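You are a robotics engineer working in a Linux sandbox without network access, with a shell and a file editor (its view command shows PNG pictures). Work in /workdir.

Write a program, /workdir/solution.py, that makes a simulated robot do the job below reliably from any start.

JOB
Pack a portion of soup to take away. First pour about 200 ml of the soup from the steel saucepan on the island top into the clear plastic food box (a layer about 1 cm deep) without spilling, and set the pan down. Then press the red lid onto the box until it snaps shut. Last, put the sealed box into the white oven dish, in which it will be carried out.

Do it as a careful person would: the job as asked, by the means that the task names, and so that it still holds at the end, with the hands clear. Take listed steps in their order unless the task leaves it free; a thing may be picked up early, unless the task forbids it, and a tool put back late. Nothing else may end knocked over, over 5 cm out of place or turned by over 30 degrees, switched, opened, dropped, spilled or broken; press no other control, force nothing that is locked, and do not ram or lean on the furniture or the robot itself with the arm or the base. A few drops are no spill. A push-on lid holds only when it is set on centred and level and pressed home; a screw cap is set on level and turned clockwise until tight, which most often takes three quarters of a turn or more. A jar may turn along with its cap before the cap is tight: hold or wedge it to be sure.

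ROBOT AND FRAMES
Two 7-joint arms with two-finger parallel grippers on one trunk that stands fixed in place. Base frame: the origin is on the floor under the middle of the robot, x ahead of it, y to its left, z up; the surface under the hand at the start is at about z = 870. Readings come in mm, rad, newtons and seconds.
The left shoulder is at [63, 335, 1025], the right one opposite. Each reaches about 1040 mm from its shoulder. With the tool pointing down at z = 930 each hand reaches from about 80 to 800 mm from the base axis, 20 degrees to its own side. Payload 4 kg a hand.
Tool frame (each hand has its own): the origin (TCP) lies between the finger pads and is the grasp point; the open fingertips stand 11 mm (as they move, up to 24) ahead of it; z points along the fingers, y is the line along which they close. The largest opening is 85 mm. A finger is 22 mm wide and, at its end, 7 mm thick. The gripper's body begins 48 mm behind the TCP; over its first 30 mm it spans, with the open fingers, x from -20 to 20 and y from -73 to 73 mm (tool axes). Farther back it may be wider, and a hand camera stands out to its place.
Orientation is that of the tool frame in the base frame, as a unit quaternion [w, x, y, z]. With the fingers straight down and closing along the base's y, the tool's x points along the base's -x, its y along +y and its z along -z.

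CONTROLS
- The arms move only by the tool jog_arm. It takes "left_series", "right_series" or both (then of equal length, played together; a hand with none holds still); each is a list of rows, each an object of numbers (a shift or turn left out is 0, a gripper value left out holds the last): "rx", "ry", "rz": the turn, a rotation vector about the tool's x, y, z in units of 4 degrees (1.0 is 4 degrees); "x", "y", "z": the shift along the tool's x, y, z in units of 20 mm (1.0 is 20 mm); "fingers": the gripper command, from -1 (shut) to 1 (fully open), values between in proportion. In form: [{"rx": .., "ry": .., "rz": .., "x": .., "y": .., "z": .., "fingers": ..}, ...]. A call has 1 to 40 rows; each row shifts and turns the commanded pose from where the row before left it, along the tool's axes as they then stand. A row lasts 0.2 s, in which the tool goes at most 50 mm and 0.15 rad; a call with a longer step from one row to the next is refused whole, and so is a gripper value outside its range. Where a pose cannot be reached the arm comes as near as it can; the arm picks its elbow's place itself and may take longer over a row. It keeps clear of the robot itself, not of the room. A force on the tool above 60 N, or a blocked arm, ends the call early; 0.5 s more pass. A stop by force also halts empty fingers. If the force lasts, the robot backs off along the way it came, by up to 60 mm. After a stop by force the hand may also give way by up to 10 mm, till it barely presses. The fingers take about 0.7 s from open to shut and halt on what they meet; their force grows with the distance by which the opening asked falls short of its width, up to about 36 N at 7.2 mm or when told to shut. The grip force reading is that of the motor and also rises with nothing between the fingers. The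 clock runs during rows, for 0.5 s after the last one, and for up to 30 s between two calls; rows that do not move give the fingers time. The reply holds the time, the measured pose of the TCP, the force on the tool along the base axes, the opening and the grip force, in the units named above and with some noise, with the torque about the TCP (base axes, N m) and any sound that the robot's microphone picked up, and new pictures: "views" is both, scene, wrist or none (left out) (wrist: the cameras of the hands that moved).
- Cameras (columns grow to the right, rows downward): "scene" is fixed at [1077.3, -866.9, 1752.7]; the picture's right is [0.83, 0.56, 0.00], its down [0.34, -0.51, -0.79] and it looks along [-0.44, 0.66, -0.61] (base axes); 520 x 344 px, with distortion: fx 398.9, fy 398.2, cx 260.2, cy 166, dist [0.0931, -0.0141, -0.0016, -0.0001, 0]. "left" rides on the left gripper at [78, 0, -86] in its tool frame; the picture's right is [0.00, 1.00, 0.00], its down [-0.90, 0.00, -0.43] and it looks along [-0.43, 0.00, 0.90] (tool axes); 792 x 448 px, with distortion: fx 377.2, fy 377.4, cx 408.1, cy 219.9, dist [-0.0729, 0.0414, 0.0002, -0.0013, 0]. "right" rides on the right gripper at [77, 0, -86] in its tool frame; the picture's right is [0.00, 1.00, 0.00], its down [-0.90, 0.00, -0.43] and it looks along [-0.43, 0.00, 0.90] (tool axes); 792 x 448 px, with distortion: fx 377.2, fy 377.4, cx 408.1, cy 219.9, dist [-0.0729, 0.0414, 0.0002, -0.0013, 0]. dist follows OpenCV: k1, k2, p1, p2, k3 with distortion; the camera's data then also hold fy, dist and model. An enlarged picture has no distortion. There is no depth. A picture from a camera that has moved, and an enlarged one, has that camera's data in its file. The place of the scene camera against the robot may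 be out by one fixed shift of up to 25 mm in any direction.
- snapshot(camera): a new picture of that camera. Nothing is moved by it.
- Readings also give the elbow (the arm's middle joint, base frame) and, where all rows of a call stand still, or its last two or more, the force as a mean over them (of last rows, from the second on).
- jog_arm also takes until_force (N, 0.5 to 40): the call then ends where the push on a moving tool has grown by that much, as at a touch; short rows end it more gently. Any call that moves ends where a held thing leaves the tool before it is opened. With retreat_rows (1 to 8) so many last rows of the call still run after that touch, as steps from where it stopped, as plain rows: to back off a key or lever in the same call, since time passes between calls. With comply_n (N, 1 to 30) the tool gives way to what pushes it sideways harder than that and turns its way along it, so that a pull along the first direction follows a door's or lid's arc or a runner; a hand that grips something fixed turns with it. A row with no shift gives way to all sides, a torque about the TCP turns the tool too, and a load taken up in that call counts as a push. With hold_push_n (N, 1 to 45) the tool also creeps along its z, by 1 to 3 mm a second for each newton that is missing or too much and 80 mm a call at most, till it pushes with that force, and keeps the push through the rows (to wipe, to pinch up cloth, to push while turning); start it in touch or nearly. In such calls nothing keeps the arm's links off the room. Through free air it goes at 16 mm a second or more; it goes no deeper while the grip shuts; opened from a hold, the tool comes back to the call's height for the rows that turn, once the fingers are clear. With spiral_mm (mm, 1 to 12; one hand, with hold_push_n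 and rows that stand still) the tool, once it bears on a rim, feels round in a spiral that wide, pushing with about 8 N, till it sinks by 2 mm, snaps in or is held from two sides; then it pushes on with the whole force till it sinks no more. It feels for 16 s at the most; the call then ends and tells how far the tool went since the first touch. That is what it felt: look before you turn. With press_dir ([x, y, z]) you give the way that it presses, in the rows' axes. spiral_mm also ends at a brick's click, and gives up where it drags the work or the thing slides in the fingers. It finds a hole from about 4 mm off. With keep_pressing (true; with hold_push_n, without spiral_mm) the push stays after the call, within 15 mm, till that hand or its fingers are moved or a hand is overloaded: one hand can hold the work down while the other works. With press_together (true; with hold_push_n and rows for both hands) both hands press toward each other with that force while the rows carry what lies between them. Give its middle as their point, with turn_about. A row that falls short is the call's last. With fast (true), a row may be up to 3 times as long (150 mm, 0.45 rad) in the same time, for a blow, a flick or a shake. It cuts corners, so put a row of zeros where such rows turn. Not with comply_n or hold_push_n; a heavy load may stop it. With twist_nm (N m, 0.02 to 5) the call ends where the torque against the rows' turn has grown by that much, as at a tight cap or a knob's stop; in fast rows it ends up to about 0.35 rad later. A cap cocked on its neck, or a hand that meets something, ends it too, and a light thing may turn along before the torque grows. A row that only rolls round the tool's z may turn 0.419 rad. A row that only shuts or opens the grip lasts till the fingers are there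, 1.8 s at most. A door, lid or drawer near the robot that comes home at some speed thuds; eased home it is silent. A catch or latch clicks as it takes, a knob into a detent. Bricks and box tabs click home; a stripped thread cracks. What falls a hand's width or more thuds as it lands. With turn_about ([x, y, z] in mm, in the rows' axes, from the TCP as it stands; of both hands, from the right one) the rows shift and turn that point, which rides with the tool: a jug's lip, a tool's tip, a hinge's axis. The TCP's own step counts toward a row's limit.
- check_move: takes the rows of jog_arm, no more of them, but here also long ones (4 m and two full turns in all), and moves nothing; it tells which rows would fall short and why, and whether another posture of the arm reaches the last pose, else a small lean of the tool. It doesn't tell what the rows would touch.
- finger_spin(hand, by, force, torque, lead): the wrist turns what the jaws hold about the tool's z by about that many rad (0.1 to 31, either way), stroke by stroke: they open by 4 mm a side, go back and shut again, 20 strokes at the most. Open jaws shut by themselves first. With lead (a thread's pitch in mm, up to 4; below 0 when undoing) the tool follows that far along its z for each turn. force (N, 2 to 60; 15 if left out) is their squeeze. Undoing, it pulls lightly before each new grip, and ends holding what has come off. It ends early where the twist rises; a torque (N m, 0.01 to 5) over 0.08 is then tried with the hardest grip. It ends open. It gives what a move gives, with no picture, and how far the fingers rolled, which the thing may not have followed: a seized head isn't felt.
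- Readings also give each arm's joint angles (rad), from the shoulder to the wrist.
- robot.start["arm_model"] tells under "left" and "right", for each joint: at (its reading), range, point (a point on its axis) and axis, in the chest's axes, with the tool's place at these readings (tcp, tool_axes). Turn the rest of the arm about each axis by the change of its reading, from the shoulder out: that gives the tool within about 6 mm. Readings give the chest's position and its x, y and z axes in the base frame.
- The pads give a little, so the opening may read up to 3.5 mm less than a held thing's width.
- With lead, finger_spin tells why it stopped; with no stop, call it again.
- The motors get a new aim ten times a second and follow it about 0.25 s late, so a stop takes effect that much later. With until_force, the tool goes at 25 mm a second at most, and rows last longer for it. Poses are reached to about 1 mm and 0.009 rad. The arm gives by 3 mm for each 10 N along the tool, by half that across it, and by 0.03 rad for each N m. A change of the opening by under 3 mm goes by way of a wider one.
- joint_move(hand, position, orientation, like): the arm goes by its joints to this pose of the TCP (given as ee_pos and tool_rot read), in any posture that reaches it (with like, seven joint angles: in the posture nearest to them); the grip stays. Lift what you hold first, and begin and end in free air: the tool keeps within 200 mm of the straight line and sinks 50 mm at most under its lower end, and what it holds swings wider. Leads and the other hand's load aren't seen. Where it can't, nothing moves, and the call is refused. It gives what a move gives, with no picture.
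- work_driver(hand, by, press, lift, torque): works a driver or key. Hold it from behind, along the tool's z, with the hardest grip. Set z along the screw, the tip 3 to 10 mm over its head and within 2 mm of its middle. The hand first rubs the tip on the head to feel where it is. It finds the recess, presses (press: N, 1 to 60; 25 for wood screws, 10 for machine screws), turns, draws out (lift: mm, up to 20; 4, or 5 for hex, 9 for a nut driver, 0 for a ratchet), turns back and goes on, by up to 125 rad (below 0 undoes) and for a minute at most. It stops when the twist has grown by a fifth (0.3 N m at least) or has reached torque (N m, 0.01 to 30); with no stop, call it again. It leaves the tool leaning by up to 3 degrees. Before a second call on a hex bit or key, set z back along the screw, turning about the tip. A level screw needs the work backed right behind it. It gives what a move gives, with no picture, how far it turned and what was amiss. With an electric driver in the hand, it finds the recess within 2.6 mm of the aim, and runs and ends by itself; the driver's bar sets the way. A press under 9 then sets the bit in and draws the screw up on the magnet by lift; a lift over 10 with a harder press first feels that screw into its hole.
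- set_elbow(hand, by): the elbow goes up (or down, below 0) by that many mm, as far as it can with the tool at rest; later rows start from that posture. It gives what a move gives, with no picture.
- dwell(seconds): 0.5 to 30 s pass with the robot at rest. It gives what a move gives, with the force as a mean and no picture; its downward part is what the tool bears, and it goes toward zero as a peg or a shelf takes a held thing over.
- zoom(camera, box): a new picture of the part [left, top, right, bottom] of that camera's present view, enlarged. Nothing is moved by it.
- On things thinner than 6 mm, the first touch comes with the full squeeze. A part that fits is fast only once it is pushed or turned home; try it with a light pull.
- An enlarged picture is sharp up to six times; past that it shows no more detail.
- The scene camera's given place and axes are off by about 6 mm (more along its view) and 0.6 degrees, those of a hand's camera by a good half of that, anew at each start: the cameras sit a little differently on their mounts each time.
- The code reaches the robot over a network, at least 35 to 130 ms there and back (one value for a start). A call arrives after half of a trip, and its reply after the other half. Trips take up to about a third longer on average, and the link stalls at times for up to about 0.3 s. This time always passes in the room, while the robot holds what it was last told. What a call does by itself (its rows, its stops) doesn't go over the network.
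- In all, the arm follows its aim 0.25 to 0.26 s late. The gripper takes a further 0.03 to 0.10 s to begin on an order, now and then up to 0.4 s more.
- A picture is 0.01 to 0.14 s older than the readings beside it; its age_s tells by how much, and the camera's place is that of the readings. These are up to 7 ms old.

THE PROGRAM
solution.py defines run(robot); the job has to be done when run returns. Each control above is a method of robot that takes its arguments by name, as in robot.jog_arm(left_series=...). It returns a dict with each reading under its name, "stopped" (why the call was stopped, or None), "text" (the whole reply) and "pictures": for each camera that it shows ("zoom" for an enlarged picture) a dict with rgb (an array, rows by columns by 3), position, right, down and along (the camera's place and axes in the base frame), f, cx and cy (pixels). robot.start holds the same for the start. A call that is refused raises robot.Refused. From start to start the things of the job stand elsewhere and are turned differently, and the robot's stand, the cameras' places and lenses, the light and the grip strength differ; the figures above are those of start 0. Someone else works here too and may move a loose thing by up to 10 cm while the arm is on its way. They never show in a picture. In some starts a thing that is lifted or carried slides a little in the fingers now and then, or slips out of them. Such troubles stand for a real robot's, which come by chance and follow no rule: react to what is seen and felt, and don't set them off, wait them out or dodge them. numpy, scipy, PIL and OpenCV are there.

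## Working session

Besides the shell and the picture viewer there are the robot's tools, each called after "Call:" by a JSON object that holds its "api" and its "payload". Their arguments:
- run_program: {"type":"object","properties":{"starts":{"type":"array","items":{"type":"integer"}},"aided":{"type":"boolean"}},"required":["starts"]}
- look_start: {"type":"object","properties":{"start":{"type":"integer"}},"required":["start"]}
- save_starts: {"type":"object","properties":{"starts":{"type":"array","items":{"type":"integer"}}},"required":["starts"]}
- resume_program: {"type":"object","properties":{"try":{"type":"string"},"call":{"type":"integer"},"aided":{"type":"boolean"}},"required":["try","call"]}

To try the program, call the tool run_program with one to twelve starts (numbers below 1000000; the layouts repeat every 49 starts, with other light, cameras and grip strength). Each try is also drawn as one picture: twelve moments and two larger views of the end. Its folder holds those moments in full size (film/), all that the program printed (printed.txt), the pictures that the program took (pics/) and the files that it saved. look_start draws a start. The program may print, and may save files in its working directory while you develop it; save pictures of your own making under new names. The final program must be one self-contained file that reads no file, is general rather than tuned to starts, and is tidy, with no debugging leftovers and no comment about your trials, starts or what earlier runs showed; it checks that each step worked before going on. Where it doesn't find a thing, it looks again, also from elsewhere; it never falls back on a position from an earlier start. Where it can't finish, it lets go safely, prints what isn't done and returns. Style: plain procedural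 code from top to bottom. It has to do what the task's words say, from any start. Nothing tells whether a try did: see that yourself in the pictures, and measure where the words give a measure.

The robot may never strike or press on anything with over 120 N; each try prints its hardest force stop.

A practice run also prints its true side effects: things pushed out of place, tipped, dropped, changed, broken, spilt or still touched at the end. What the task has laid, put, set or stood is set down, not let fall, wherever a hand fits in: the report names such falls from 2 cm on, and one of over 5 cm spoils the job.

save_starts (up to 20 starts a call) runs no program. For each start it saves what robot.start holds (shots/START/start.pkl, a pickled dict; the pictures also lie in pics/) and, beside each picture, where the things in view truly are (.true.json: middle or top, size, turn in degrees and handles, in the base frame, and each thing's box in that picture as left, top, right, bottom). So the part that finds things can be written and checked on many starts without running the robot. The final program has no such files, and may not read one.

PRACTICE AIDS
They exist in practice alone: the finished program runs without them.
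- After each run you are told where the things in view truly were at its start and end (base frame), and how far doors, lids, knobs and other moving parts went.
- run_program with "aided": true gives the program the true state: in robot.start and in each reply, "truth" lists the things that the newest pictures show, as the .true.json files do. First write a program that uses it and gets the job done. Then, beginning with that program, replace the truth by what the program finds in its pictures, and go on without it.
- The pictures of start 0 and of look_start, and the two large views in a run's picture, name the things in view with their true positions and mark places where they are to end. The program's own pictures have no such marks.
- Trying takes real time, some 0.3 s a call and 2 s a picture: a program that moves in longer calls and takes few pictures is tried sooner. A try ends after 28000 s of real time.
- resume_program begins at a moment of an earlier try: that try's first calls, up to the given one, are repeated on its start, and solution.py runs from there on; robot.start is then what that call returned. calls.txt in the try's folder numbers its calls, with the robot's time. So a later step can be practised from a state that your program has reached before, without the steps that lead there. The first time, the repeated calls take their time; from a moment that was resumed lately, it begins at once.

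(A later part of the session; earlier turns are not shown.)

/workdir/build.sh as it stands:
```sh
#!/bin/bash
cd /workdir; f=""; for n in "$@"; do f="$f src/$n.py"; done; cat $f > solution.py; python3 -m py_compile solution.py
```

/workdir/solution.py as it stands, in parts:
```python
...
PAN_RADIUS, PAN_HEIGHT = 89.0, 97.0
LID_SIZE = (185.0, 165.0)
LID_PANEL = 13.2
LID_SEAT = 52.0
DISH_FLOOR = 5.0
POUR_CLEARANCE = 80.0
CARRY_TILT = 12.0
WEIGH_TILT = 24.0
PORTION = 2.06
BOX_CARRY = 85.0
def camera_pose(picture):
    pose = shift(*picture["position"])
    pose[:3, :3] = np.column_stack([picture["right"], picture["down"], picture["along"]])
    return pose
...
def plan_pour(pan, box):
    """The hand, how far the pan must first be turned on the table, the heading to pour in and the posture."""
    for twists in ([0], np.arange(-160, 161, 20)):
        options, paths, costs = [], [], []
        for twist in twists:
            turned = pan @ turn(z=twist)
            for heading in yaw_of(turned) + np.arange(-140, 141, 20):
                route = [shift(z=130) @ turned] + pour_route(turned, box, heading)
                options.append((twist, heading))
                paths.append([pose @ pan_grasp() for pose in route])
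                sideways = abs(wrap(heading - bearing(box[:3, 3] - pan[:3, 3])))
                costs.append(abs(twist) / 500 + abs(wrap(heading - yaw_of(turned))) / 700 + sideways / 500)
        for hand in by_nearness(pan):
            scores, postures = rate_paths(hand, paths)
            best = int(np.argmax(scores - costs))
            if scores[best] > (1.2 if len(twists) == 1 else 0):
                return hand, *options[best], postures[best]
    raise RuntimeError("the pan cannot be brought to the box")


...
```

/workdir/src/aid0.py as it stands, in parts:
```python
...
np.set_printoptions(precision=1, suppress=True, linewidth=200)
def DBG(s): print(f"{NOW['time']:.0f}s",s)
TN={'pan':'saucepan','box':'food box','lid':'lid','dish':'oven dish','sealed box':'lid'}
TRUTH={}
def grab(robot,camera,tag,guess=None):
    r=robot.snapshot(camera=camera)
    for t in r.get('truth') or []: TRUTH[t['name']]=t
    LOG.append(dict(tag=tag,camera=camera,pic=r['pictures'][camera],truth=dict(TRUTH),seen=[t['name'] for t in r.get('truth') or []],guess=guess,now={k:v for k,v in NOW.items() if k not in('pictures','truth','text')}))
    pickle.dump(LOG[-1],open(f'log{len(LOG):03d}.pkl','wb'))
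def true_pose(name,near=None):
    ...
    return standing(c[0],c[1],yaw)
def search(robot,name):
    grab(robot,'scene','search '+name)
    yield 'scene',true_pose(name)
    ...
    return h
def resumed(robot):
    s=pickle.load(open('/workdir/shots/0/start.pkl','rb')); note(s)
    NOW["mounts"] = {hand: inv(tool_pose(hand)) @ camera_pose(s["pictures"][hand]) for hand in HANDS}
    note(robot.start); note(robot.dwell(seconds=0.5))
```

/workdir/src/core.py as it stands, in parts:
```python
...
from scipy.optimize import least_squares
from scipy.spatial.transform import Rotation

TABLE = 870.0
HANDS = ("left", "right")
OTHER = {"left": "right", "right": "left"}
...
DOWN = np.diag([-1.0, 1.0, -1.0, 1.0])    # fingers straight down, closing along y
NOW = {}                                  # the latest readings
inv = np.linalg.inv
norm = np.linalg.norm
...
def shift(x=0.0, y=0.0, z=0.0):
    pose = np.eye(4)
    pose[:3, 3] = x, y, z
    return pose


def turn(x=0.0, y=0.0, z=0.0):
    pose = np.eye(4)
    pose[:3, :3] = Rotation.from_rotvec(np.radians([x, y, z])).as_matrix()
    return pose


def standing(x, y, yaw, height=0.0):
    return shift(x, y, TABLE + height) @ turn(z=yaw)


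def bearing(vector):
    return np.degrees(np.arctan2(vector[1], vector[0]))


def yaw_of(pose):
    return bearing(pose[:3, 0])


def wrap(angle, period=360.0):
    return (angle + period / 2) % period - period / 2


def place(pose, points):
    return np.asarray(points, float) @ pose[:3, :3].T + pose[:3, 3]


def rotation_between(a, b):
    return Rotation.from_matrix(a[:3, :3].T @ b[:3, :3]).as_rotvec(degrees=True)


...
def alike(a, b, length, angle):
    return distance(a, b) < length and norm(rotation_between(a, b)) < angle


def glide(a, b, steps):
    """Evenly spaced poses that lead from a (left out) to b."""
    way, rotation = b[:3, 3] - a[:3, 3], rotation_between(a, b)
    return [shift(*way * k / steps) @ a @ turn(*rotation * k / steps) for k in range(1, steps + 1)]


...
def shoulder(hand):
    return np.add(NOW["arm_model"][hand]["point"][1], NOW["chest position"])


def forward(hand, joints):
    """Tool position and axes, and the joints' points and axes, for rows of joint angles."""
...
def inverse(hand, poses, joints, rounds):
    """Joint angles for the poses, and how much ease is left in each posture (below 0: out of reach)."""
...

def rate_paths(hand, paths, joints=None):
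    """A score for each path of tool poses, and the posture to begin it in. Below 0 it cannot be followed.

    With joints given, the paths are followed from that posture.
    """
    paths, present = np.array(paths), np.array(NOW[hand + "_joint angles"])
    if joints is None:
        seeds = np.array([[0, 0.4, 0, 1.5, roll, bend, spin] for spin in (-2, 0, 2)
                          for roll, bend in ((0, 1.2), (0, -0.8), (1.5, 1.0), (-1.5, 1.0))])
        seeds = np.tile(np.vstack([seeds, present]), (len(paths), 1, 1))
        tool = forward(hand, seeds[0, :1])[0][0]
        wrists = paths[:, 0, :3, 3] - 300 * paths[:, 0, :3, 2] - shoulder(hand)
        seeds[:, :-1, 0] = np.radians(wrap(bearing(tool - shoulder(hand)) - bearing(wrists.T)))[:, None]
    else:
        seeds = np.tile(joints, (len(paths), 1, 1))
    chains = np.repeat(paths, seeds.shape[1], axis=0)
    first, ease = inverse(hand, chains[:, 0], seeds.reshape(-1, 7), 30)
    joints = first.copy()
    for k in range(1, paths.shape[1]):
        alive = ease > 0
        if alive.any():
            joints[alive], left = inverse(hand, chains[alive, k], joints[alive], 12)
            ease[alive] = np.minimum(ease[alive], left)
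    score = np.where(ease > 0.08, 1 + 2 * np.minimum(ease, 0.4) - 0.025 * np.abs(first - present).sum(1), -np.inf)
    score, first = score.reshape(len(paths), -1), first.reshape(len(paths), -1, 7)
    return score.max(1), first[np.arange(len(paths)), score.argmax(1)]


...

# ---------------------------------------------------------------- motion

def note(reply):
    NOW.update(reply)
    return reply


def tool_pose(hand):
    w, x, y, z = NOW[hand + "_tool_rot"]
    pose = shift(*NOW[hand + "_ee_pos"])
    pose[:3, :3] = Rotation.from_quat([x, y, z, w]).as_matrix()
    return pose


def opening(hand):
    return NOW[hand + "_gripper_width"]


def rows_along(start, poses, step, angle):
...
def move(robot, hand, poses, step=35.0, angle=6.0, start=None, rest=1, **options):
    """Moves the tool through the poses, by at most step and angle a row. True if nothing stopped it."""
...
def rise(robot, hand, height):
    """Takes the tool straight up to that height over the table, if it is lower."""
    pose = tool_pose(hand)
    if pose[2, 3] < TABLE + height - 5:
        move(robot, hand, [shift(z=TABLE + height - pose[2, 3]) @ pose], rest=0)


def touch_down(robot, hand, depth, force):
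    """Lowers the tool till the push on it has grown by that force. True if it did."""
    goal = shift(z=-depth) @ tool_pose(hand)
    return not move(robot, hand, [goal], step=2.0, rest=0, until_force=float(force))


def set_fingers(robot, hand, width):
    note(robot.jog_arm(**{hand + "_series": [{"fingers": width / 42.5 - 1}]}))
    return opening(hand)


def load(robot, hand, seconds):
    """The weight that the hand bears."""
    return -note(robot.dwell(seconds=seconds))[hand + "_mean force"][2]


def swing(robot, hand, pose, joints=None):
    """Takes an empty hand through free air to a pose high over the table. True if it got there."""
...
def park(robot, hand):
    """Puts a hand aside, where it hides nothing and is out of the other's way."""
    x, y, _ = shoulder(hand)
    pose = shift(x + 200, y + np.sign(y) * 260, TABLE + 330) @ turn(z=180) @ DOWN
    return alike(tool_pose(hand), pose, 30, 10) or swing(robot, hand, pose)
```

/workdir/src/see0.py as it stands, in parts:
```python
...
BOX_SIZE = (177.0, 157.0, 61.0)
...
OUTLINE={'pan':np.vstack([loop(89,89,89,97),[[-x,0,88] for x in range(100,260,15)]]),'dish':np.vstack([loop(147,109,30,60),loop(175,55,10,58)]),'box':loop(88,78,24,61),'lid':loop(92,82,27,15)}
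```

```bash
cd /workdir && cp src/job.py src/job_v1.py && cat > src/job.py <<'EOF'


# ---------------------------------------------------------------- looking about

def by_nearness(pose):
    return sorted(HANDS, key=lambda hand: norm(shoulder(hand) - pose[:3, 3]))


def hand_points(poses):
    """Points along the hand, from the fingers to the wrist, at each of the tool poses."""
    return np.vstack([place(pose, [[0, 0, z] for z in (0, -100, -200, -300)]) for pose in poses])


def take_view(robot, hand, thing, azimuths, elevations, reach, busy=()):
    """Aims a hand's camera at a thing, keeping away from the tool poses that the other hand will be busy in.

    Azimuths and elevations are listed from best to worst.
    """
    target = shift(*thing[:2, 3], TABLE + 50)
    poses, costs = [], []
    for i, azimuth in enumerate(azimuths):
        for j, elevation in enumerate(elevations):
            for roll in (-90, 90):
                camera = target @ turn(z=azimuth) @ turn(y=90 - elevation) @ shift(z=reach) @ turn(x=188) @ turn(z=roll)
                camera = target @ turn(z=azimuth) @ turn(y=90 - elevation) @ shift(z=reach) @ turn(x=180) @ turn(z=roll) @ turn(x=-6)
                pose = camera @ inv(NOW["mounts"][hand])
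                gap = cdist(hand_points([pose]), hand_points(busy)).min() if len(busy) else np.inf
                poses.append([pose])
                costs.append(0.04 * i + 0.2 * j + max(0, 260 - gap) / 50)
    scores, postures = rate_paths(hand, poses)
    set_fingers(robot, hand, 85)
    for k in np.argsort(np.array(costs) - scores)[:5]:
        if scores[k] > 0 and swing(robot, hand, poses[k][0], postures[k]):
            return True
    return False


def view_from_above(robot, thing, reach=400):
    """The hand that has come to look down on the thing, or None."""
    for hand in by_nearness(thing):
        park(robot, OTHER[hand])
        inward = bearing(shoulder(hand) - thing[:3, 3])
        if take_view(robot, hand, thing, inward + np.array([0, 30, -30, 60, -60, 90, -90]), (80, 65, 50), reach):
            return hand
    return None


def watch(robot, hand, thing, azimuth, busy):
    """Sets a hand to look at a thing from the side while the other hand works on it."""
    park(robot, OTHER[hand])
    azimuths = azimuth + np.array([0, 25, -25, 50, -50, 75, -75, 100, -100, 125, -125])
    if not take_view(robot, hand, thing, azimuths, (45, 55), 460, busy):
        raise RuntimeError("the box cannot be watched")


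def likely_places(robot, name):
    """Where the thing was last seen, then what the scene camera shows, then what the hands see from high up."""
    if name in SEEN:
        yield SEEN[name]
    for hand in HANDS:
        park(robot, hand)
    yield from pick_out(robot, "scene", name)
    for angle, radius in ((0, 550), (-45, 600), (45, 550), (0, 850), (35, 900), (-35, 900), (70, 800), (-70, 700)):
        hand = view_from_above(robot, turn(z=angle) @ shift(radius), 580)
        if hand is not None:
            yield from pick_out(robot, hand, name)


def find(robot, name):
    """The pose of a thing, measured from close above."""
    for guess in likely_places(robot, name):
        for _ in range(3):
            hand = view_from_above(robot, guess)
            seen = [] if hand is None else pick_out(robot, hand, name, guess)
            if not seen:
                break
            if norm((seen[0] - guess)[:2, 3]) < 70:
                SEEN[name] = seen[0]
                return seen[0]
            guess = seen[0]
    raise RuntimeError(f"the {name} was not found")


def close_in(robot, hand, name, pose, grasp, heights, joints):
    """Brings the hand down over its grasp on a thing, looking at each height. None if the thing has gone."""
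    park(robot, OTHER[hand]) if joints is False else None
    if not swing(robot, hand, shift(z=heights[0]) @ pose @ grasp, joints):
        return None
    for height in heights:
        if not move(robot, hand, [shift(z=height) @ pose @ grasp]):
            return None
        seen = measure(robot, hand, name, pose)
        if seen is None or not alike(seen, pose, 25, 12):
            return None
        pose = seen
    return pose


def pinch(robot, hand, grasp):
    """Lowers the fingers to a grasp and shuts them. False if they came down on something too early."""
    if move(robot, hand, [shift(z=30) @ grasp], step=20):
        touch_down(robot, hand, 36, 1.5)
        if tool_pose(hand)[2, 3] < grasp[2, 3] + 5:
            return set_fingers(robot, hand, 0) < 32
    return False


def slide(robot, name, pose, goal, grasps):
    """Pinches a thing from above and slides it over the table to the goal."""
    paths = [[shift(z=130) @ pose @ grasp] + [way @ grasp for way in [pose, *glide(pose, goal, 6)]] for grasp in grasps]
    found = best_path(HANDS, paths, np.zeros(len(paths)))
    if found is None:
        raise RuntimeError(f"the {name} cannot be moved to where it is needed")
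    hand, grasp = found[0], grasps[found[1]]
    DBG(f"slide {name} {hand} grasp {found[1]}")
    park(robot, OTHER[hand])
    set_fingers(robot, hand, 40)
    seen = close_in(robot, hand, name, pose, grasp, (130,), found[2])
    if seen is not None and pinch(robot, hand, seen @ grasp):
        held = inv(seen) @ tool_pose(hand)
        route = glide(seen, seen @ inv(pose) @ goal, 24)
        move(robot, hand, [way @ held for way in route], step=8, angle=4)
        DBG(f"slid w {opening(hand)} F {NOW[hand + '_contact_force']} {NOW['stopped']}")
        SEEN[name] = tool_pose(hand) @ inv(held)
    set_fingers(robot, hand, 40)
    rise(robot, hand, 200)


def gap_to(name, points):
    """How far each point is from the outline of a thing."""
    return cdist(points, place(SEEN[name], OUTLINE[name])).min(1)


# ---------------------------------------------------------------- pouring

def pan_grasp():
    """The hand slants down over the handle, so that the back of the hand bears on the handle's tail."""
    return shift(-118, 0, 64.4) @ turn(y=-39) @ turn(z=180) @ DOWN


def tipped(spot, heading, tilt, clearance):
    """The pan tipped forward, with its lip over a spot and its lowest edge that high over the table."""
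    height = clearance + PAN_HEIGHT * np.cos(np.radians(tilt))
    return standing(*spot, heading, height) @ turn(y=tilt) @ shift(-PAN_RADIUS, 0, -PAN_HEIGHT)


def raised(pan, tilt, clearance):
    return tipped(place(pan, [PAN_RADIUS, 0, PAN_HEIGHT])[:2], yaw_of(pan), tilt, clearance)


def over_box(box, heading, tilt):
    return tipped(place(standing(*box[:2, 3], heading), [-15, 0, 0])[:2], heading, tilt, POUR_CLEARANCE)


def way_to_box(pan, box, heading, steps):
    start = raised(pan, CARRY_TILT, POUR_CLEARANCE)
    return [start, *glide(start, over_box(box, heading, CARRY_TILT), steps)]


def pour_path(pan, box, heading):
    """The tool's poses from over the pan to its steepest tilt over the box."""
    poses = [shift(z=130) @ pan, pan, *way_to_box(pan, box, heading, 4), over_box(box, heading, 35), over_box(box, heading, 51)]
    return [pose @ pan_grasp() for pose in poses]


def plan_pour(pan, box, twists):
    """The hand, how far the pan must first be turned, the heading to pour in and the first posture, or None."""
    options, paths, costs = [], [], []
    for twist in twists:
        for swerve in np.arange(-140, 141, 20):
            heading = yaw_of(pan) + twist + swerve
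            options.append((twist, heading))
            paths.append(pour_path(pan @ turn(z=twist), box, heading))
            sideways = abs(wrap(heading - bearing(box[:3, 3] - pan[:3, 3])))
            costs.append(abs(twist) / 500 + abs(swerve) / 700 + sideways / 500)
    for hand in by_nearness(pan):
        found = best_path([hand], paths, costs, 0.1 if len(twists) == 1 else 0.18)
        if found is not None:
            return hand, *options[found[1]], found[2]
    return None


def arrange_for_pouring(robot, pan, box):
    """Turns the pan's handle toward the arm, or where that isn't enough, draws the box nearer."""
    twists = np.arange(-160, 161, 20)
    plan = plan_pour(pan, box, twists)
    if plan is not None:
        DBG(f"twist pan by {plan[1]}")
        grasps = [turn(z=angle) @ shift(PAN_RADIUS - 2, 0, PAN_HEIGHT + 8) @ turn(z=side) @ DOWN
                  for angle in range(-120, 121, 30) for side in (-90, 90)]
        return slide(robot, "pan", pan, pan @ turn(z=plan[1]), grasps)
    find(robot, "lid"), find(robot, "dish")
    inward = bearing(shoulder(by_nearness(pan)[0]) - box[:3, 3])
    for length in (70, 120, 170, 220):
        for angle in (0, 25, -25, 50, -50, 75, -75):
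            goal = shift(*turn(z=inward + angle)[:3, 0] * length) @ box
            swept = np.vstack([place(pose, OUTLINE["box"]) for pose in glide(box, goal, 8)[2:]])
            if min(gap_to(name, swept).min() for name in ("pan", "lid", "dish")) > 25 and plan_pour(pan, goal, twists):
                DBG(f"draw box {length} {angle}")
                grasps = [turn(z=side) @ shift(0, BOX_SIZE[side % 180 == 0] / 2 - 4, BOX_SIZE[2] + 8) @ turn(z=flip) @ DOWN
                          for side in (0, 90, 180, 270) for flip in (0, 180)]
                return slide(robot, "box", box, goal, grasps)
    raise RuntimeError("the pan cannot be brought to the box")


def pan_in_hand(robot, hand, hold):
    """How the pan now lies in the hand, or None if it has left it."""
    if opening(hand) < 8 or NOW[hand + "_contact_force"][2] > -3:
        return None
    return in_hand(robot, hand, "pan", hold)


def carry_pan(robot, hand, hold, poses, step=15.0):
    move(robot, hand, [pose @ inv(hold) for pose in poses], step=step, angle=2.5, rest=2)
    return pan_in_hand(robot, hand, hold)


def lift_pan(robot, hand, pan):
    """Grips the handle and lifts. Returns how the pan lies in the hand, or None."""
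    grasp = pan @ pan_grasp()
    move(robot, hand, [shift(z=14) @ grasp], step=20)
    if not touch_down(robot, hand, 30, 2) or tool_pose(hand)[2, 3] > grasp[2, 3] + 9:
        return None
    if not 12 < set_fingers(robot, hand, 0) < 32:
        return None
    hold = in_hand(robot, hand, "pan", inv(tool_pose(hand)) @ pan)
    return carry_pan(robot, hand, hold, [raised(pan, 4, 50)], step=6)


def set_pan_down(robot, hand, hold, home):
    """Brings the pan back to its place and stands it on the table."""
    for poses in (glide(tool_pose(hand) @ hold, raised(home, CARRY_TILT, POUR_CLEARANCE), 8), [raised(home, 1, 25)]):
        hold = carry_pan(robot, hand, hold, poses)
        if hold is None:
            return
    touch_down(robot, hand, 60, load(robot, hand, 1) - 1.5)


def dose(robot, hand, hold, box, heading, scale):
    """Tips the pan over the box till it has lost the portion's weight. Returns how it then lies in the hand."""
    if "full" not in scale:
        scale["full"] = load(robot, hand, 8)
    tilt = 32.0
    for _ in range(5):
        poured = scale["poured"]
        while poured < PORTION - 0.12 and tilt < 62:
            move(robot, hand, [over_box(box, heading, tilt) @ inv(hold)], angle=2.5, rest=6)
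            poured = scale["full"] + NOW.get(hand + "_mean force", NOW[hand + "_contact_force"])[2]
            before, hold = hold, pan_in_hand(robot, hand, hold)
            if hold is None:
                return None
            DBG(f"   tilt {tilt:.1f} poured {poured:.2f}")
            if not alike(hold, before, 8, 2):
                break
            tilt += np.clip(PORTION - poured - 0.3, 0.2, 1.5)
        hold = carry_pan(robot, hand, hold, glide(tool_pose(hand) @ hold, over_box(box, heading, WEIGH_TILT), 6))
        if hold is None:
            return None
        scale["poured"] = scale["full"] - load(robot, hand, 6)
        if scale["poured"] > PORTION - 0.2:
            break
        tilt -= 3
    return hold


def pour_soup(robot):
    scale = {"poured": 0.0}
    for _ in range(10):
        box, pan = find(robot, "box"), find(robot, "pan")
        plan = plan_pour(pan, box, [0])
        if plan is None:
            arrange_for_pouring(robot, pan, box)
            continue
        hand, _, heading, joints = plan
        DBG(f"plan {hand} heading {heading:.0f} pan yaw {yaw_of(pan):.0f} {joints.round(2)}")
        watch(robot, OTHER[hand], box, heading, pour_path(pan, box, heading))
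        set_fingers(robot, hand, 60)
        pan = close_in(robot, hand, "pan", pan, pan_grasp(), (130, 50), joints)
        hold = None if pan is None else lift_pan(robot, hand, pan)
        if hold is not None:
            hold = carry_pan(robot, hand, hold, way_to_box(pan, box, heading, 8))
        for _ in range(4):
            box = None if hold is None else measure(robot, OTHER[hand], "box", box)
            if box is None:
                break
            if alike(tool_pose(hand) @ hold, over_box(box, heading, WEIGH_TILT), 10, 3):
                SEEN["box"] = box
                hold = dose(robot, hand, hold, box, heading, scale)
                DBG(f"dosed {scale}")
                break
            hold = carry_pan(robot, hand, hold, [over_box(box, heading, WEIGH_TILT)])
        if hold is not None:
            set_pan_down(robot, hand, hold, pan)
        set_fingers(robot, hand, 60)
        rise(robot, hand, 220)
        if scale["poured"] > PORTION - 0.2:
            return
    raise RuntimeError("the portion could not be poured")


# ---------------------------------------------------------------- the lid

def ridge_grasp(side, flip, lean=0.0):
    """A pinch on the middle of the ridge of one of the lid's long sides. The hand leans along the ridge."""
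    cos, sin = np.cos(np.radians(lean)), np.sin(np.radians(lean))
    return (turn(z=side) @ shift(0, LID_SIZE[1] / 2 - 6.3, LID_PANEL) @ turn(z=flip)
            @ shift(22 * sin - 9 * np.sign(lean) * cos, 0, 22 * cos + 9 * abs(sin) + 1.5) @ turn(y=lean) @ DOWN)


def hooked(seat, out, tilt, up=1.0):
    """The lid over its seat with one corner low, on the side away from the hand, and drawn out past the box."""
    corner = shift(82, -72, 8)
    return seat @ shift(out, -out, up) @ corner @ turn(tilt, tilt) @ inv(corner)


def plan_lid(lid, box):
    """The hand, the lid and the box with their y toward the pinch, the grasp and the first posture."""
    options, paths, costs = [], [], []
    for start in (lid, lid @ turn(z=180)):
        for end in (box, box @ turn(z=180)):
            for flip in (0, 180):
                for lean in (0, 20, -20):
                    seat, grasp = end @ shift(z=LID_SEAT), ridge_grasp(0, flip, lean)
                    route = [shift(z=150) @ start, start, *glide(shift(z=100) @ start, shift(z=70) @ seat, 4), seat]
                    options.append((start, end, grasp))
                    paths.append([pose @ grasp for pose in route])
                    costs.append(abs(lean) / 40 + abs(wrap(yaw_of(seat) - yaw_of(start))) / 900)
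    found = best_path(HANDS, paths, costs)
    if found is None:
        raise RuntimeError("the lid cannot be brought to the box")
    return found[0], *options[found[1]], found[2], paths[found[1]]


def seat_lid(robot, hand, hold, box):
    """Hooks a corner of the held lid over the box's rim and lays it flat. Returns its pose if it then lies home."""
    helper = OTHER[hand]
    for _ in range(4):
        start = tool_pose(hand) @ hold
        above = standing(*start[:2, 3], yaw_of(start), LID_SEAT + 50)
        route = [above, *glide(above, box @ shift(z=LID_SEAT + 70), 6)]
        move(robot, hand, [pose @ inv(hold) for pose in route], step=20, angle=5)
        seen = measure(robot, helper, "box", box)
        if opening(hand) < 8 or seen is None:
            return None
        box = SEEN["box"] = seen
        seat = box @ shift(z=LID_SEAT)
        move(robot, hand, [hooked(seat, 7, 4.5, 22) @ inv(hold)], step=15, rest=3)
        lid = measure(robot, helper, "lid", tool_pose(hand) @ hold, held=True)
        if lid is None:
            return None
        hold = inv(tool_pose(hand)) @ lid
        route = [hooked(seat, 7, 4.5, 15), hooked(seat, 7, 4.5), *[hooked(seat, -7 - k, 4.5 - 0.75 * k) for k in range(7)]]
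        move(robot, hand, [pose @ inv(hold) for pose in route], step=3)
        touch_down(robot, hand, 8, 2.5)
        lid = tool_pose(hand) @ hold
        DBG(f"lid height {lid[2, 3] - TABLE:.1f} tcp {tool_pose(hand)[2, 3]:.1f}")
        if opening(hand) > 8 and lid[2, 3] < TABLE + LID_SEAT + 3:
            return lid
    return None


def press_lid(robot, hand, lid):
    """Presses the middle of the lid with shut fingers. True if it snapped home."""
    set_fingers(robot, hand, 0)
    pose = tool_pose(hand)
    pose[:3, 3] = place(lid, [0, 0, LID_PANEL + 8]) - 24 * pose[:3, 2]
    move(robot, hand, [shift(z=20) @ pose, pose])
    touch_down(robot, hand, 16, 2)
    DBG(f"press from {tool_pose(hand)[2, 3]:.1f}")
    for _ in range(8):
        reply = note(robot.jog_arm(**{hand + "_series": rows_along(pose, [shift(z=-2.9) @ pose], 3, 1) + [{}]}))
        if "snap" in reply.get("heard", "") or reply[hand + "_contact_force"][2] > 35:
            break
    DBG(f"pressed to {tool_pose(hand)[2, 3]:.1f} heard {reply.get('heard')} F {reply[hand + '_contact_force']}")
    rise(robot, hand, 200)
    return "snap" in reply.get("heard", "")


def seal_box(robot):
    for _ in range(6):
        lid = find(robot, "lid")
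        box = SEEN["box"] if lid[2, 3] > TABLE + 30 else find(robot, "box")
        hand, lid, box, grasp, joints, path = plan_lid(lid, box)
        DBG(f"lid plan {hand} {joints.round(2)}")
        watch(robot, OTHER[hand], box, yaw_of(box) - 90, path)
        set_fingers(robot, hand, 34)
        lid = close_in(robot, hand, "lid", lid, grasp, (150, 70), joints)
        seated = None
        if lid is not None and pinch(robot, hand, lid @ grasp) and 9 < opening(hand) < 15:
            seated = seat_lid(robot, hand, inv(grasp), box)
            if seated is None and opening(hand) > 8:
                move(robot, hand, [shift(z=100) @ lid @ grasp, shift(z=10) @ lid @ grasp], step=20, angle=5)
                touch_down(robot, hand, 20, 1.5)
        set_fingers(robot, hand, 34)
        rise(robot, hand, 125)
        if seated is not None:
            SEEN["lid"] = seated
            if press_lid(robot, hand, seated):
                return
    raise RuntimeError("the lid did not snap shut")


# ---------------------------------------------------------------- into the dish

def edge_grasp(flip):
    """The hand comes in almost level and clamps the lid's edge between its ridge and the foot of its skirt."""
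    return shift(0, LID_SIZE[1] / 2 - 12, 17) @ turn(x=-63) @ DOWN @ shift(0, 10.15, -13.9) @ turn(z=flip)


def sloped(lid):
    """The sealed box tipped away from the hand, about the far edge of its foot."""
    edge = shift(0, -68, -LID_SEAT)
    return lid @ edge @ turn(x=6) @ inv(edge)


def way_to_dish(lid, goal, steps):
    start, end = (standing(*pose[:2, 3], yaw_of(pose), LID_SEAT + BOX_CARRY) for pose in (lid, goal))
    return [start, *glide(start, end, steps)]


def room_to_clamp(lid):
    """Whether the hand can come in at the lid's +y edge without touching the pan or the dish."""
    balls = np.array([[0, 0, -50, 75], [70, 0, -90, 55], [-70, 0, -90, 55], [0, 0, -130, 70], [0, 0, -220, 65]])
    centres = place(lid @ shift(y=20) @ edge_grasp(0), balls[:, :3])
    return all((gap_to(name, centres) > balls[:, 3]).all() for name in ("pan", "dish"))


def plan_packing(lid, dish, twists):
    """The hand, how far the box must first be turned, the lid's pose now and in the dish, the grasp and the posture."""
    spots = [turn(z=side) @ shift(along, -6) for side in (0, 180) for along in (0, -30, 30)]
    spots += [turn(z=side) @ shift(0, back) for side in (90, 270) for back in (-30, 0, 25)]
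    goals = [dish @ shift(z=DISH_FLOOR + LID_SEAT) @ spot for spot in spots]
    best = None
    options, paths, costs = [], [], []
    for twist in twists:
        for start in (lid @ turn(z=twist), lid @ turn(z=twist + 180)):
            if not room_to_clamp(start):
                continue
            for number, goal in enumerate(goals):
                route = [start @ shift(0, 30, 140), start @ shift(y=30), start, *way_to_dish(start, goal, 4), sloped(goal)]
                if (goal[:3, 3] @ goal[:3, 1] < 300 and
                        gap_to("pan", [pose[:3, 3] for pose in route[3:]]).min() > 130):
                    for flip in (0, 180):
                        options.append((twist, start, goal, edge_grasp(flip)))
                        paths.append([pose @ edge_grasp(flip) for pose in route])
                        costs.append(abs(twist) / 400 + 0.15 * (number >= 6) + 0.05 * (number % 3)
                                     + abs(wrap(yaw_of(goal) - yaw_of(start))) / 900)
    found = best_path(HANDS, paths, costs, 0.12 if len(twists) == 1 else 0.2) if paths else None
    return None if found is None else (found[0], *options[found[1]], found[2])


def lift_box(robot, hand, lid, grasp):
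    """Clamps the lid's edge and lifts. Returns how the lid lies in the hand if the box hangs well from it."""
    if not move(robot, hand, [lid @ shift(0, 30, 25) @ grasp, lid @ shift(y=30) @ grasp], step=20, until_force=8.0):
        return None
    move(robot, hand, [lid @ shift(y=-8) @ grasp], step=5, rest=2)
    width = set_fingers(robot, hand, 0)
    DBG(f"clamped {width}")
    if not 15 < width < 28:
        return None
    move(robot, hand, [shift(z=30) @ tool_pose(hand)], step=4)
    weight = load(robot, hand, 2)
    hold = in_hand(robot, hand, "lid", inv(grasp))
    DBG(f"box weight {weight:.2f} w {opening(hand)} {NOW[hand + '_torque']} sag {rotation_between(inv(grasp), hold)}")
    if weight > 3.0 and alike(hold, inv(grasp), 25, 9):
        return hold
    move(robot, hand, [lid @ shift(y=-8) @ grasp], step=6)
    return None


def lower_box(robot, hand, hold, goal):
    """Lowers the box till its far edge stands. False if it comes to rest on something higher."""
    move(robot, hand, [shift(z=BOX_CARRY - 15) @ sloped(goal) @ inv(hold)], step=10, angle=2)
    touch_down(robot, hand, BOX_CARRY, 1.5)
    height = (tool_pose(hand) @ hold - sloped(goal))[2, 3]
    DBG(f"box touched at {height:.1f} {NOW['stopped']}")
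    return height < 22


def release_box(robot, hand):
    """Lets the near edge down on the lower finger, then draws that out level, so as not to pry at the lid."""
    set_fingers(robot, hand, opening(hand) + 7)
    if touch_down(robot, hand, 13, 3):
        DBG("hand on rim")
        move(robot, hand, [shift(z=2.5) @ tool_pose(hand)])
    back = -tool_pose(hand)[:3, 2] * [1, 1, 0]
    move(robot, hand, [shift(*26 * back / norm(back)) @ tool_pose(hand)], step=2)
    DBG(f"released F {NOW[hand + '_contact_force']} {NOW['stopped']}")
    rise(robot, hand, 200)


def carry_box(robot, hand, hold, lid, goal):
    """Takes the held box into the dish, or back to where it stood if it doesn't go in."""
    for end in (goal, lid):
        route = way_to_dish(tool_pose(hand) @ hold, end, 8)
        arrived = move(robot, hand, [pose @ inv(hold) for pose in route], step=15, angle=3)
        if opening(hand) < 12:
            return rise(robot, hand, 200)
        hold = in_hand(robot, hand, "lid", hold)
        DBG(f"carried {arrived} {NOW['stopped']} w {opening(hand)}")
        SEEN["lid"] = end
        if (arrived or end is lid) and lower_box(robot, hand, hold, end):
            break
    release_box(robot, hand)


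def in_dish(lid, dish):
    inside = inv(dish) @ lid
    return abs(inside[0, 3]) < 75 and abs(inside[1, 3]) < 35


def pack_box(robot):
    for _ in range(10):
        lid, dish = find(robot, "lid"), find(robot, "dish")
        if in_dish(lid, dish):
            DBG(f"in dish {(inv(dish) @ lid)[:3, 3]} {rotation_between(dish, lid)}")
            return
        plan = plan_packing(lid, dish, [0]) or plan_packing(lid, dish, [-75, -60, -45, -30, -15, 15, 30, 45, 60, 75, 90])
        if plan is None:
            break
        hand, twist, start, goal, grasp, joints = plan
        DBG(f"pack plan {hand} twist {twist} goal {(inv(dish) @ goal)[:2, 3]} {yaw_of(inv(dish) @ goal):.0f} {joints.round(2)}")
        if twist:
            slide(robot, "lid", lid, lid @ turn(z=twist), [ridge_grasp(side, flip) for side in (0, 180) for flip in (0, 180)])
            continue
        park(robot, OTHER[hand])
        set_fingers(robot, hand, 45)
        start = close_in(robot, hand, "lid", start, shift(y=30) @ grasp, (140, 60), joints)
        if start is None:
            continue
        hold = lift_box(robot, hand, start, grasp)
        if hold is None:
            release_box(robot, hand)
        else:
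            carry_box(robot, hand, hold, start, goal)
    raise RuntimeError("the box could not be put into the dish")


def run(robot):
    note(robot.start)
    NOW["mounts"] = {hand: inv(tool_pose(hand)) @ camera_pose(robot.start["pictures"][hand]) for hand in HANDS}
    steps = [(pour_soup, "pouring the soup"), (seal_box, "sealing the box"), (pack_box, "putting the box into the dish")]
    for number, (step, _) in enumerate(steps):
        try:
            step(robot)
        except (RuntimeError, robot.Refused) as trouble:
            print(f"Not done: {', '.join(name for _, name in steps[number:])} ({trouble}).")
            break
    for hand in HANDS:
        park(robot, hand)
EOF
python3 - <<'EOF'
s=open('/workdir/src/job.py').read()
s=s.replace("                camera = target @ turn(z=azimuth) @ turn(y=90 - elevation) @ shift(z=reach) @ turn(x=188) @ turn(z=roll)\n","")
s=s.replace("    park(robot, OTHER[hand]) if joints is False else None\n","").replace("    best = None\n    options, paths, costs = [], [], []\n    for twist in twists:\n        for start","    options, paths, costs = [], [], []\n    for twist in twists:\n        for start")
open('/workdir/src/job.py','w').write(s)
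s=open('/workdir/src/core.py').read()
s=s.replace("from scipy.spatial.transform","from scipy.spatial.distance import cdist\nfrom scipy.spatial.transform")
s=s.replace("inv = np.linalg.inv","SEEN = {}                                 # where each thing was last seen\ninv = np.linalg.inv")
a=s.index("def rate_paths"); b=s.index("# ---------------------------------------------------------------- motion")
s=s[:a]+'''def rate_paths(hand, paths, least=0.08):
    """A score for each path of tool poses, and the posture to begin it in. With less ease than least it is -inf."""
    paths, present = np.array(paths), np.array(NOW[hand + "_joint angles"])
    seeds = np.array([[0, 0.4, 0, 1.5, roll, bend, spin] for spin in (-2, 0, 2)
                      for roll, bend in ((0, 1.2), (0, -0.8), (1.5, 1.0), (-1.5, 1.0))])
    seeds = np.tile(np.vstack([seeds, present]), (len(paths), 1, 1))
    tool = forward(hand, seeds[0, :1])[0][0]
    wrists = paths[:, :, :3, 3] - 310 * paths[:, :, :3, 2] - shoulder(hand)
    seeds[:, :-1, 0] = np.radians(wrap(bearing(tool - shoulder(hand)) - bearing(wrists[:, 0].T)))[:, None]
    chains, joints = np.repeat(paths, seeds.shape[1], axis=0), seeds.reshape(-1, 7)
    ease = np.repeat((735 - norm(wrists, axis=2).max(1)) / 100, seeds.shape[1])
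    for k in range(paths.shape[1]):
        alive = ease > least
        if alive.any():
            joints[alive], left = inverse(hand, chains[alive, k], joints[alive], 12 if k else 30)
            ease[alive] = np.minimum(ease[alive], left)
        if k == 0:
            first = joints.copy()
    score = np.where(ease > least, 1 + 2 * np.minimum(ease, 0.4) - 0.025 * np.abs(first - present).sum(1), -np.inf)
    score, first = score.reshape(len(paths), -1), first.reshape(len(paths), -1, 7)
    return score.max(1), first[np.arange(len(paths)), score.argmax(1)]


def best_path(hands, paths, costs, least=0.08):
    """The hand, number and first posture of the best path, or None where none can be followed."""
    best, top = None, -np.inf
    for hand in hands:
        scores, postures = rate_paths(hand, paths, least)
        scores = scores - np.asarray(costs)
        if scores.max() > top:
            best, top = (hand, int(scores.argmax()), postures[scores.argmax()]), scores.max()
    return best


'''+s[b:]
s=s.replace('''def note(reply):
    NOW.update(reply)''','''def note(reply):
    for hand in HANDS:
        NOW.pop(hand + "_mean force", None)
    NOW.update(reply)''')
open('/workdir/src/core.py','w').write(s)
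s=open('/workdir/src/aid0.py').read()
a=s.index("def search("); b=s.index("def resumed")
s=s[:a]+'''def pick_out(robot,camera,name,near=None):
    grab(robot,camera,'pick '+name,near)
    return [true_pose(name,near)] if TN[name] in TRUTH else []
def measure(robot,camera,name,guess,held=False):
    grab(robot,camera,('held ' if held else 'measure ')+name,guess)
    if held: return guess
    return true_pose(name,guess)
def in_hand(robot,hand,name,hold):
    grab(robot,hand,'hold '+name,hold)
    if name=='lid':
        t=TRUTH['lid']; g=tool_pose(hand)@hold; DBG(f"   lid tilt {t['tilt']} off {(inv(g)@true_pose('lid',g))[:3,3]} boxtilt {TRUTH['food box']['tilt']}")
        return hold
    h=inv(tool_pose(hand))@true_pose('pan')
    a=np.degrees(np.arctan2(h[0,0],h[2,0]))
    if abs(a-NOW.get('rel',0))>1.2: DBG(f"   rel pitch {a:.1f} w {opening(hand)} g {NOW[hand+'_finger_force']}"); NOW['rel']=a
    return h
'''+s[b:]
s=s.replace('''def DBG(s): print(f"{NOW['time']:.0f}s",s)''','''def DBG(s):
    if not s.startswith('   tilt'): print(f"{NOW['time']:.0f}s",s)''')
open('/workdir/src/aid0.py','w').write(s)
EOF
cat > plantest.py <<'EOF'
import sys,time,json,pickle
exec(open('solution.py').read())
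what=sys.argv[1]
for i in (list(map(int,sys.argv[2:])) or range(49)):
    s=pickle.load(open(f'shots/{i}/start.pkl','rb')); note(s)
    for t in json.load(open(f'shots/{i}/pics/000_scene.true.json'))['things']: TRUTH[t['name']]=t
    for n in ('pan','box','lid','dish'): SEEN[n]=true_pose(n)
    pan,box,lid,dish=[SEEN[n] for n in ('pan','box','lid','dish')]; t0=time.time(); out=f'{i} '
    if 'p' in what:
        p=plan_pour(pan,box,[0]) or plan_pour(pan,box,np.arange(-160,161,20))
        out+='pour none' if p is None else f'pour {p[0]} tw {p[1]} hd {wrap(p[2]):.0f}'
        if p: SEEN['pan']=pan@turn(z=p[1])
        out+=f' ({time.time()-t0:.1f}) | '; t0=time.time()
    if 'l' in what:
        try: p=plan_lid(lid,box); out+=f'lid {p[0]} lean {np.degrees(np.arccos(-p[3][2,2])):.0f}'
        except RuntimeError: out+='lid none'
        out+=' | '; t0=time.time()
    if 'k' in what:
        l=box@shift(z=52); p=plan_packing(l,dish,[0]) or plan_packing(l,dish,[-75, -60, -45, -30, -15, 15, 30, 45, 60, 75, 90])
        out+='pack none' if p is None else f"pack {p[0]} tw {p[1]} from {wrap(yaw_of(p[2])-90):.0f} to {wrap(yaw_of(p[3])-90):.0f} {'AB'[round(yaw_of(inv(dish)@p[3])/90)%2]} {(inv(dish)@p[3])[:2,3]}"
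        out+=f' ({time.time()-t0:.1f})'
    print(out,flush=True)
EOF
./build.sh core see0 aid0 job && OMP_NUM_THREADS=1 timeout 570 python3 plantest.py plk
```

```text
0 pour right tw 0 hd 86 (0.3) | lid left lean 0 | pack left tw 75 from -103 to -39 A [ 0. -6.] (2.2)
1 pour right tw -40 hd 95 (1.5) | lid left lean 0 | pack left tw 60 from -136 to -54 B [-30.   0.] (2.0)
2 pour right tw 0 hd 98 (0.5) | lid left lean 0 | pack right tw 0 from 96 to 79 A [ 0. -6.] (0.7)
3 pour right tw 0 hd 50 (0.3) | lid left lean 0 | pack left tw 60 from -101 to -18 B [30. -0.] (1.4)
4 pour right tw 0 hd 54 (0.5) | lid left lean 0 | pack left tw 60 from -130 to -25 A [0. 6.] (2.3)
5 pour right tw -40 hd 94 (1.6) | lid left lean 0 | pack left tw -75 from -91 to -61 A [-0.  6.] (1.5)
6 pour left tw 80 hd -114 (2.1) | lid left lean 0 | pack left tw 0 from -113 to -6 B [-30.   0.] (0.6)
7 pour right tw -140 hd 107 (0.9) | lid left lean 0 | pack left tw -75 from -95 to -92 A [ 0. -6.] (1.8)
8 pour right tw 0 hd 102 (0.3) | lid left lean 0 | pack left tw 0 from -129 to -15 A [ 0. -6.] (0.2)
9 pour right tw 0 hd 104 (0.2) | lid left lean 0 | pack left tw 15 from -130 to 13 A [-0. -6.] (2.2)
10 pour left tw 140 hd -94 (1.3) | lid left lean 0 | pack left tw -75 from -86 to 6 B [-30.   0.] (1.0)
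11 pour right tw -40 hd 58 (0.8) | lid left lean 0 | pack left tw -75 from -89 to -43 A [-0. -6.] (1.4)
12 pour right tw 0 hd 91 (0.4) | lid left lean 0 | pack left tw 60 from -108 to -64 A [ 0. -6.] (1.7)
13 pour left tw 0 hd -125 (0.4) | lid right lean 0 | pack left tw 75 from -116 to -1 B [-30.   0.] (1.1)
14 pour right tw -60 hd 84 (0.9) | lid left lean 0 | pack left tw -60 from -84 to -41 A [-0. -6.] (0.9)
15 pour right tw 0 hd 82 (0.2) | lid left lean 0 | pack right tw 60 from 83 to 59 A [0. 6.] (1.3)
16 pour left tw 0 hd 84 (0.3) | lid left lean 0 | pack left tw 60 from -82 to 22 B [-30.   0.] (1.2)
17 pour right tw 0 hd 97 (0.2) | lid right lean 0 | pack left tw 0 from -83 to -5 B [30.  0.] (0.2)
18 pour right tw 0 hd 106 (0.2) | lid left lean 0 | pack right tw -60 from 117 to 53 A [ 0. -6.] (2.7)
19 pour right tw 0 hd 103 (0.4) | lid left lean 0 | pack left tw 0 from -105 to 14 A [-0.  6.] (0.3)
20 pour right tw 0 hd 107 (0.3) | lid left lean 0 | pack right tw -45 from 102 to 5 B [-30.   0.] (2.1)
21 pour none (0.6) | lid right lean 20 | pack left tw 60 from -30 to -7 A [0. 6.] (1.7)
22 pour none (0.3) | lid right lean 0 | pack left tw 0 from 5 to 28 B [30.  0.] (0.6)
23 pour right tw 0 hd 74 (0.4) | lid right lean 0 | pack left tw -30 from -90 to -25 B [-30.   0.] (2.0)
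24 pour right tw 0 hd 112 (0.4) | lid left lean 0 | pack none (0.5)
25 pour right tw -160 hd 52 (1.1) | lid right lean 0 | pack right tw -60 from -50 to 10 B [-30.   0.] (1.4)
26 pour right tw -80 hd 95 (1.8) | lid left lean 0 | pack left tw 0 from -111 to -34 A [-0. -6.] (0.2)
27 pour right tw -60 hd 92 (1.4) | lid left lean 0 | pack right tw -60 from 119 to 32 A [-0. -6.] (2.3)
28 pour left tw 40 hd -89 (2.0) | lid left lean 0 | pack none (0.1)
29 pour right tw 0 hd 97 (0.3) | lid left lean 0 | pack left tw 0 from -74 to 13 B [-30.   0.] (0.4)
30 pour right tw -40 hd 97 (1.4) | lid left lean 0 | pack left tw 0 from -96 to -26 A [0. 6.] (0.3)
31 pour right tw -100 hd 81 (1.5) | lid left lean 0 | pack right tw 45 from 78 to 10 B [30.  0.] (2.5)
32 pour right tw -100 hd 83 (1.3) | lid left lean 0 | pack left tw 0 from 22 to 8 B [30.  0.] (0.2)
33 pour left tw 120 hd -88 (2.2) | lid left lean 0 | pack right tw 0 from 114 to 29 A [0. 6.] (0.4)
34 pour none (1.5) | lid right lean 0 | pack right tw -60 from 105 to 77 B [-30.   0.] (2.7)
35 pour none (2.6) | lid left lean 0 | pack left tw 0 from 10 to -14 B [30.  0.] (0.5)
36 pour right tw -20 hd 97 (2.1) | lid right lean 0 | pack left tw 0 from -81 to -29 A [ 0. -6.] (0.8)
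37 pour right tw 80 hd 86 (1.6) | lid left lean 0 | pack left tw 0 from -114 to -57 A [30.  6.] (0.4)
38 pour left tw 160 hd -90 (2.7) | lid left lean 0 | pack none (0.1)
39 pour right tw -80 hd 95 (2.2) | lid left lean 0 | pack left tw 0 from -105 to -21 B [30. -0.] (0.3)
40 pour right tw 0 hd 111 (0.4) | lid left lean 0 | pack right tw 0 from 134 to 15 B [30. -0.] (0.3)
41 pour right tw 0 hd 102 (0.3) | lid left lean 0 | pack left tw 0 from -95 to -58 B [-30.   0.] (0.4)
42 pour right tw 0 hd 124 (0.3) | lid left lean 0 | pack right tw -45 from 122 to 51 A [ 0. -6.] (2.9)
43 pour right tw -140 hd 121 (1.9) | lid left lean 0 | pack left tw 0 from -125 to -63 B [-25.   0.] (0.7)
44 pour right tw 0 hd -41 (0.3) | lid right lean 0 | pack left tw 30 from -124 to -12 A [0. 6.] (2.3)
45 pour none (0.5) | lid left lean 0 | pack right tw 0 from 53 to 34 B [-30.   0.] (0.6)
46 pour right tw 0 hd 109 (0.5) | lid left lean 0 | pack left tw 45 from -131 to 16 A [0. 6.] (3.0)
47 pour right tw 0 hd 98 (0.5) | lid left lean 0 | pack left tw 0 from -106 to -54 A [0. 6.] (0.6)
48 pour right tw -120 hd 122 (1.8) | lid left lean 0 | pack right tw -60 from 117 to 60 A [0. 6.] (4.5)
```

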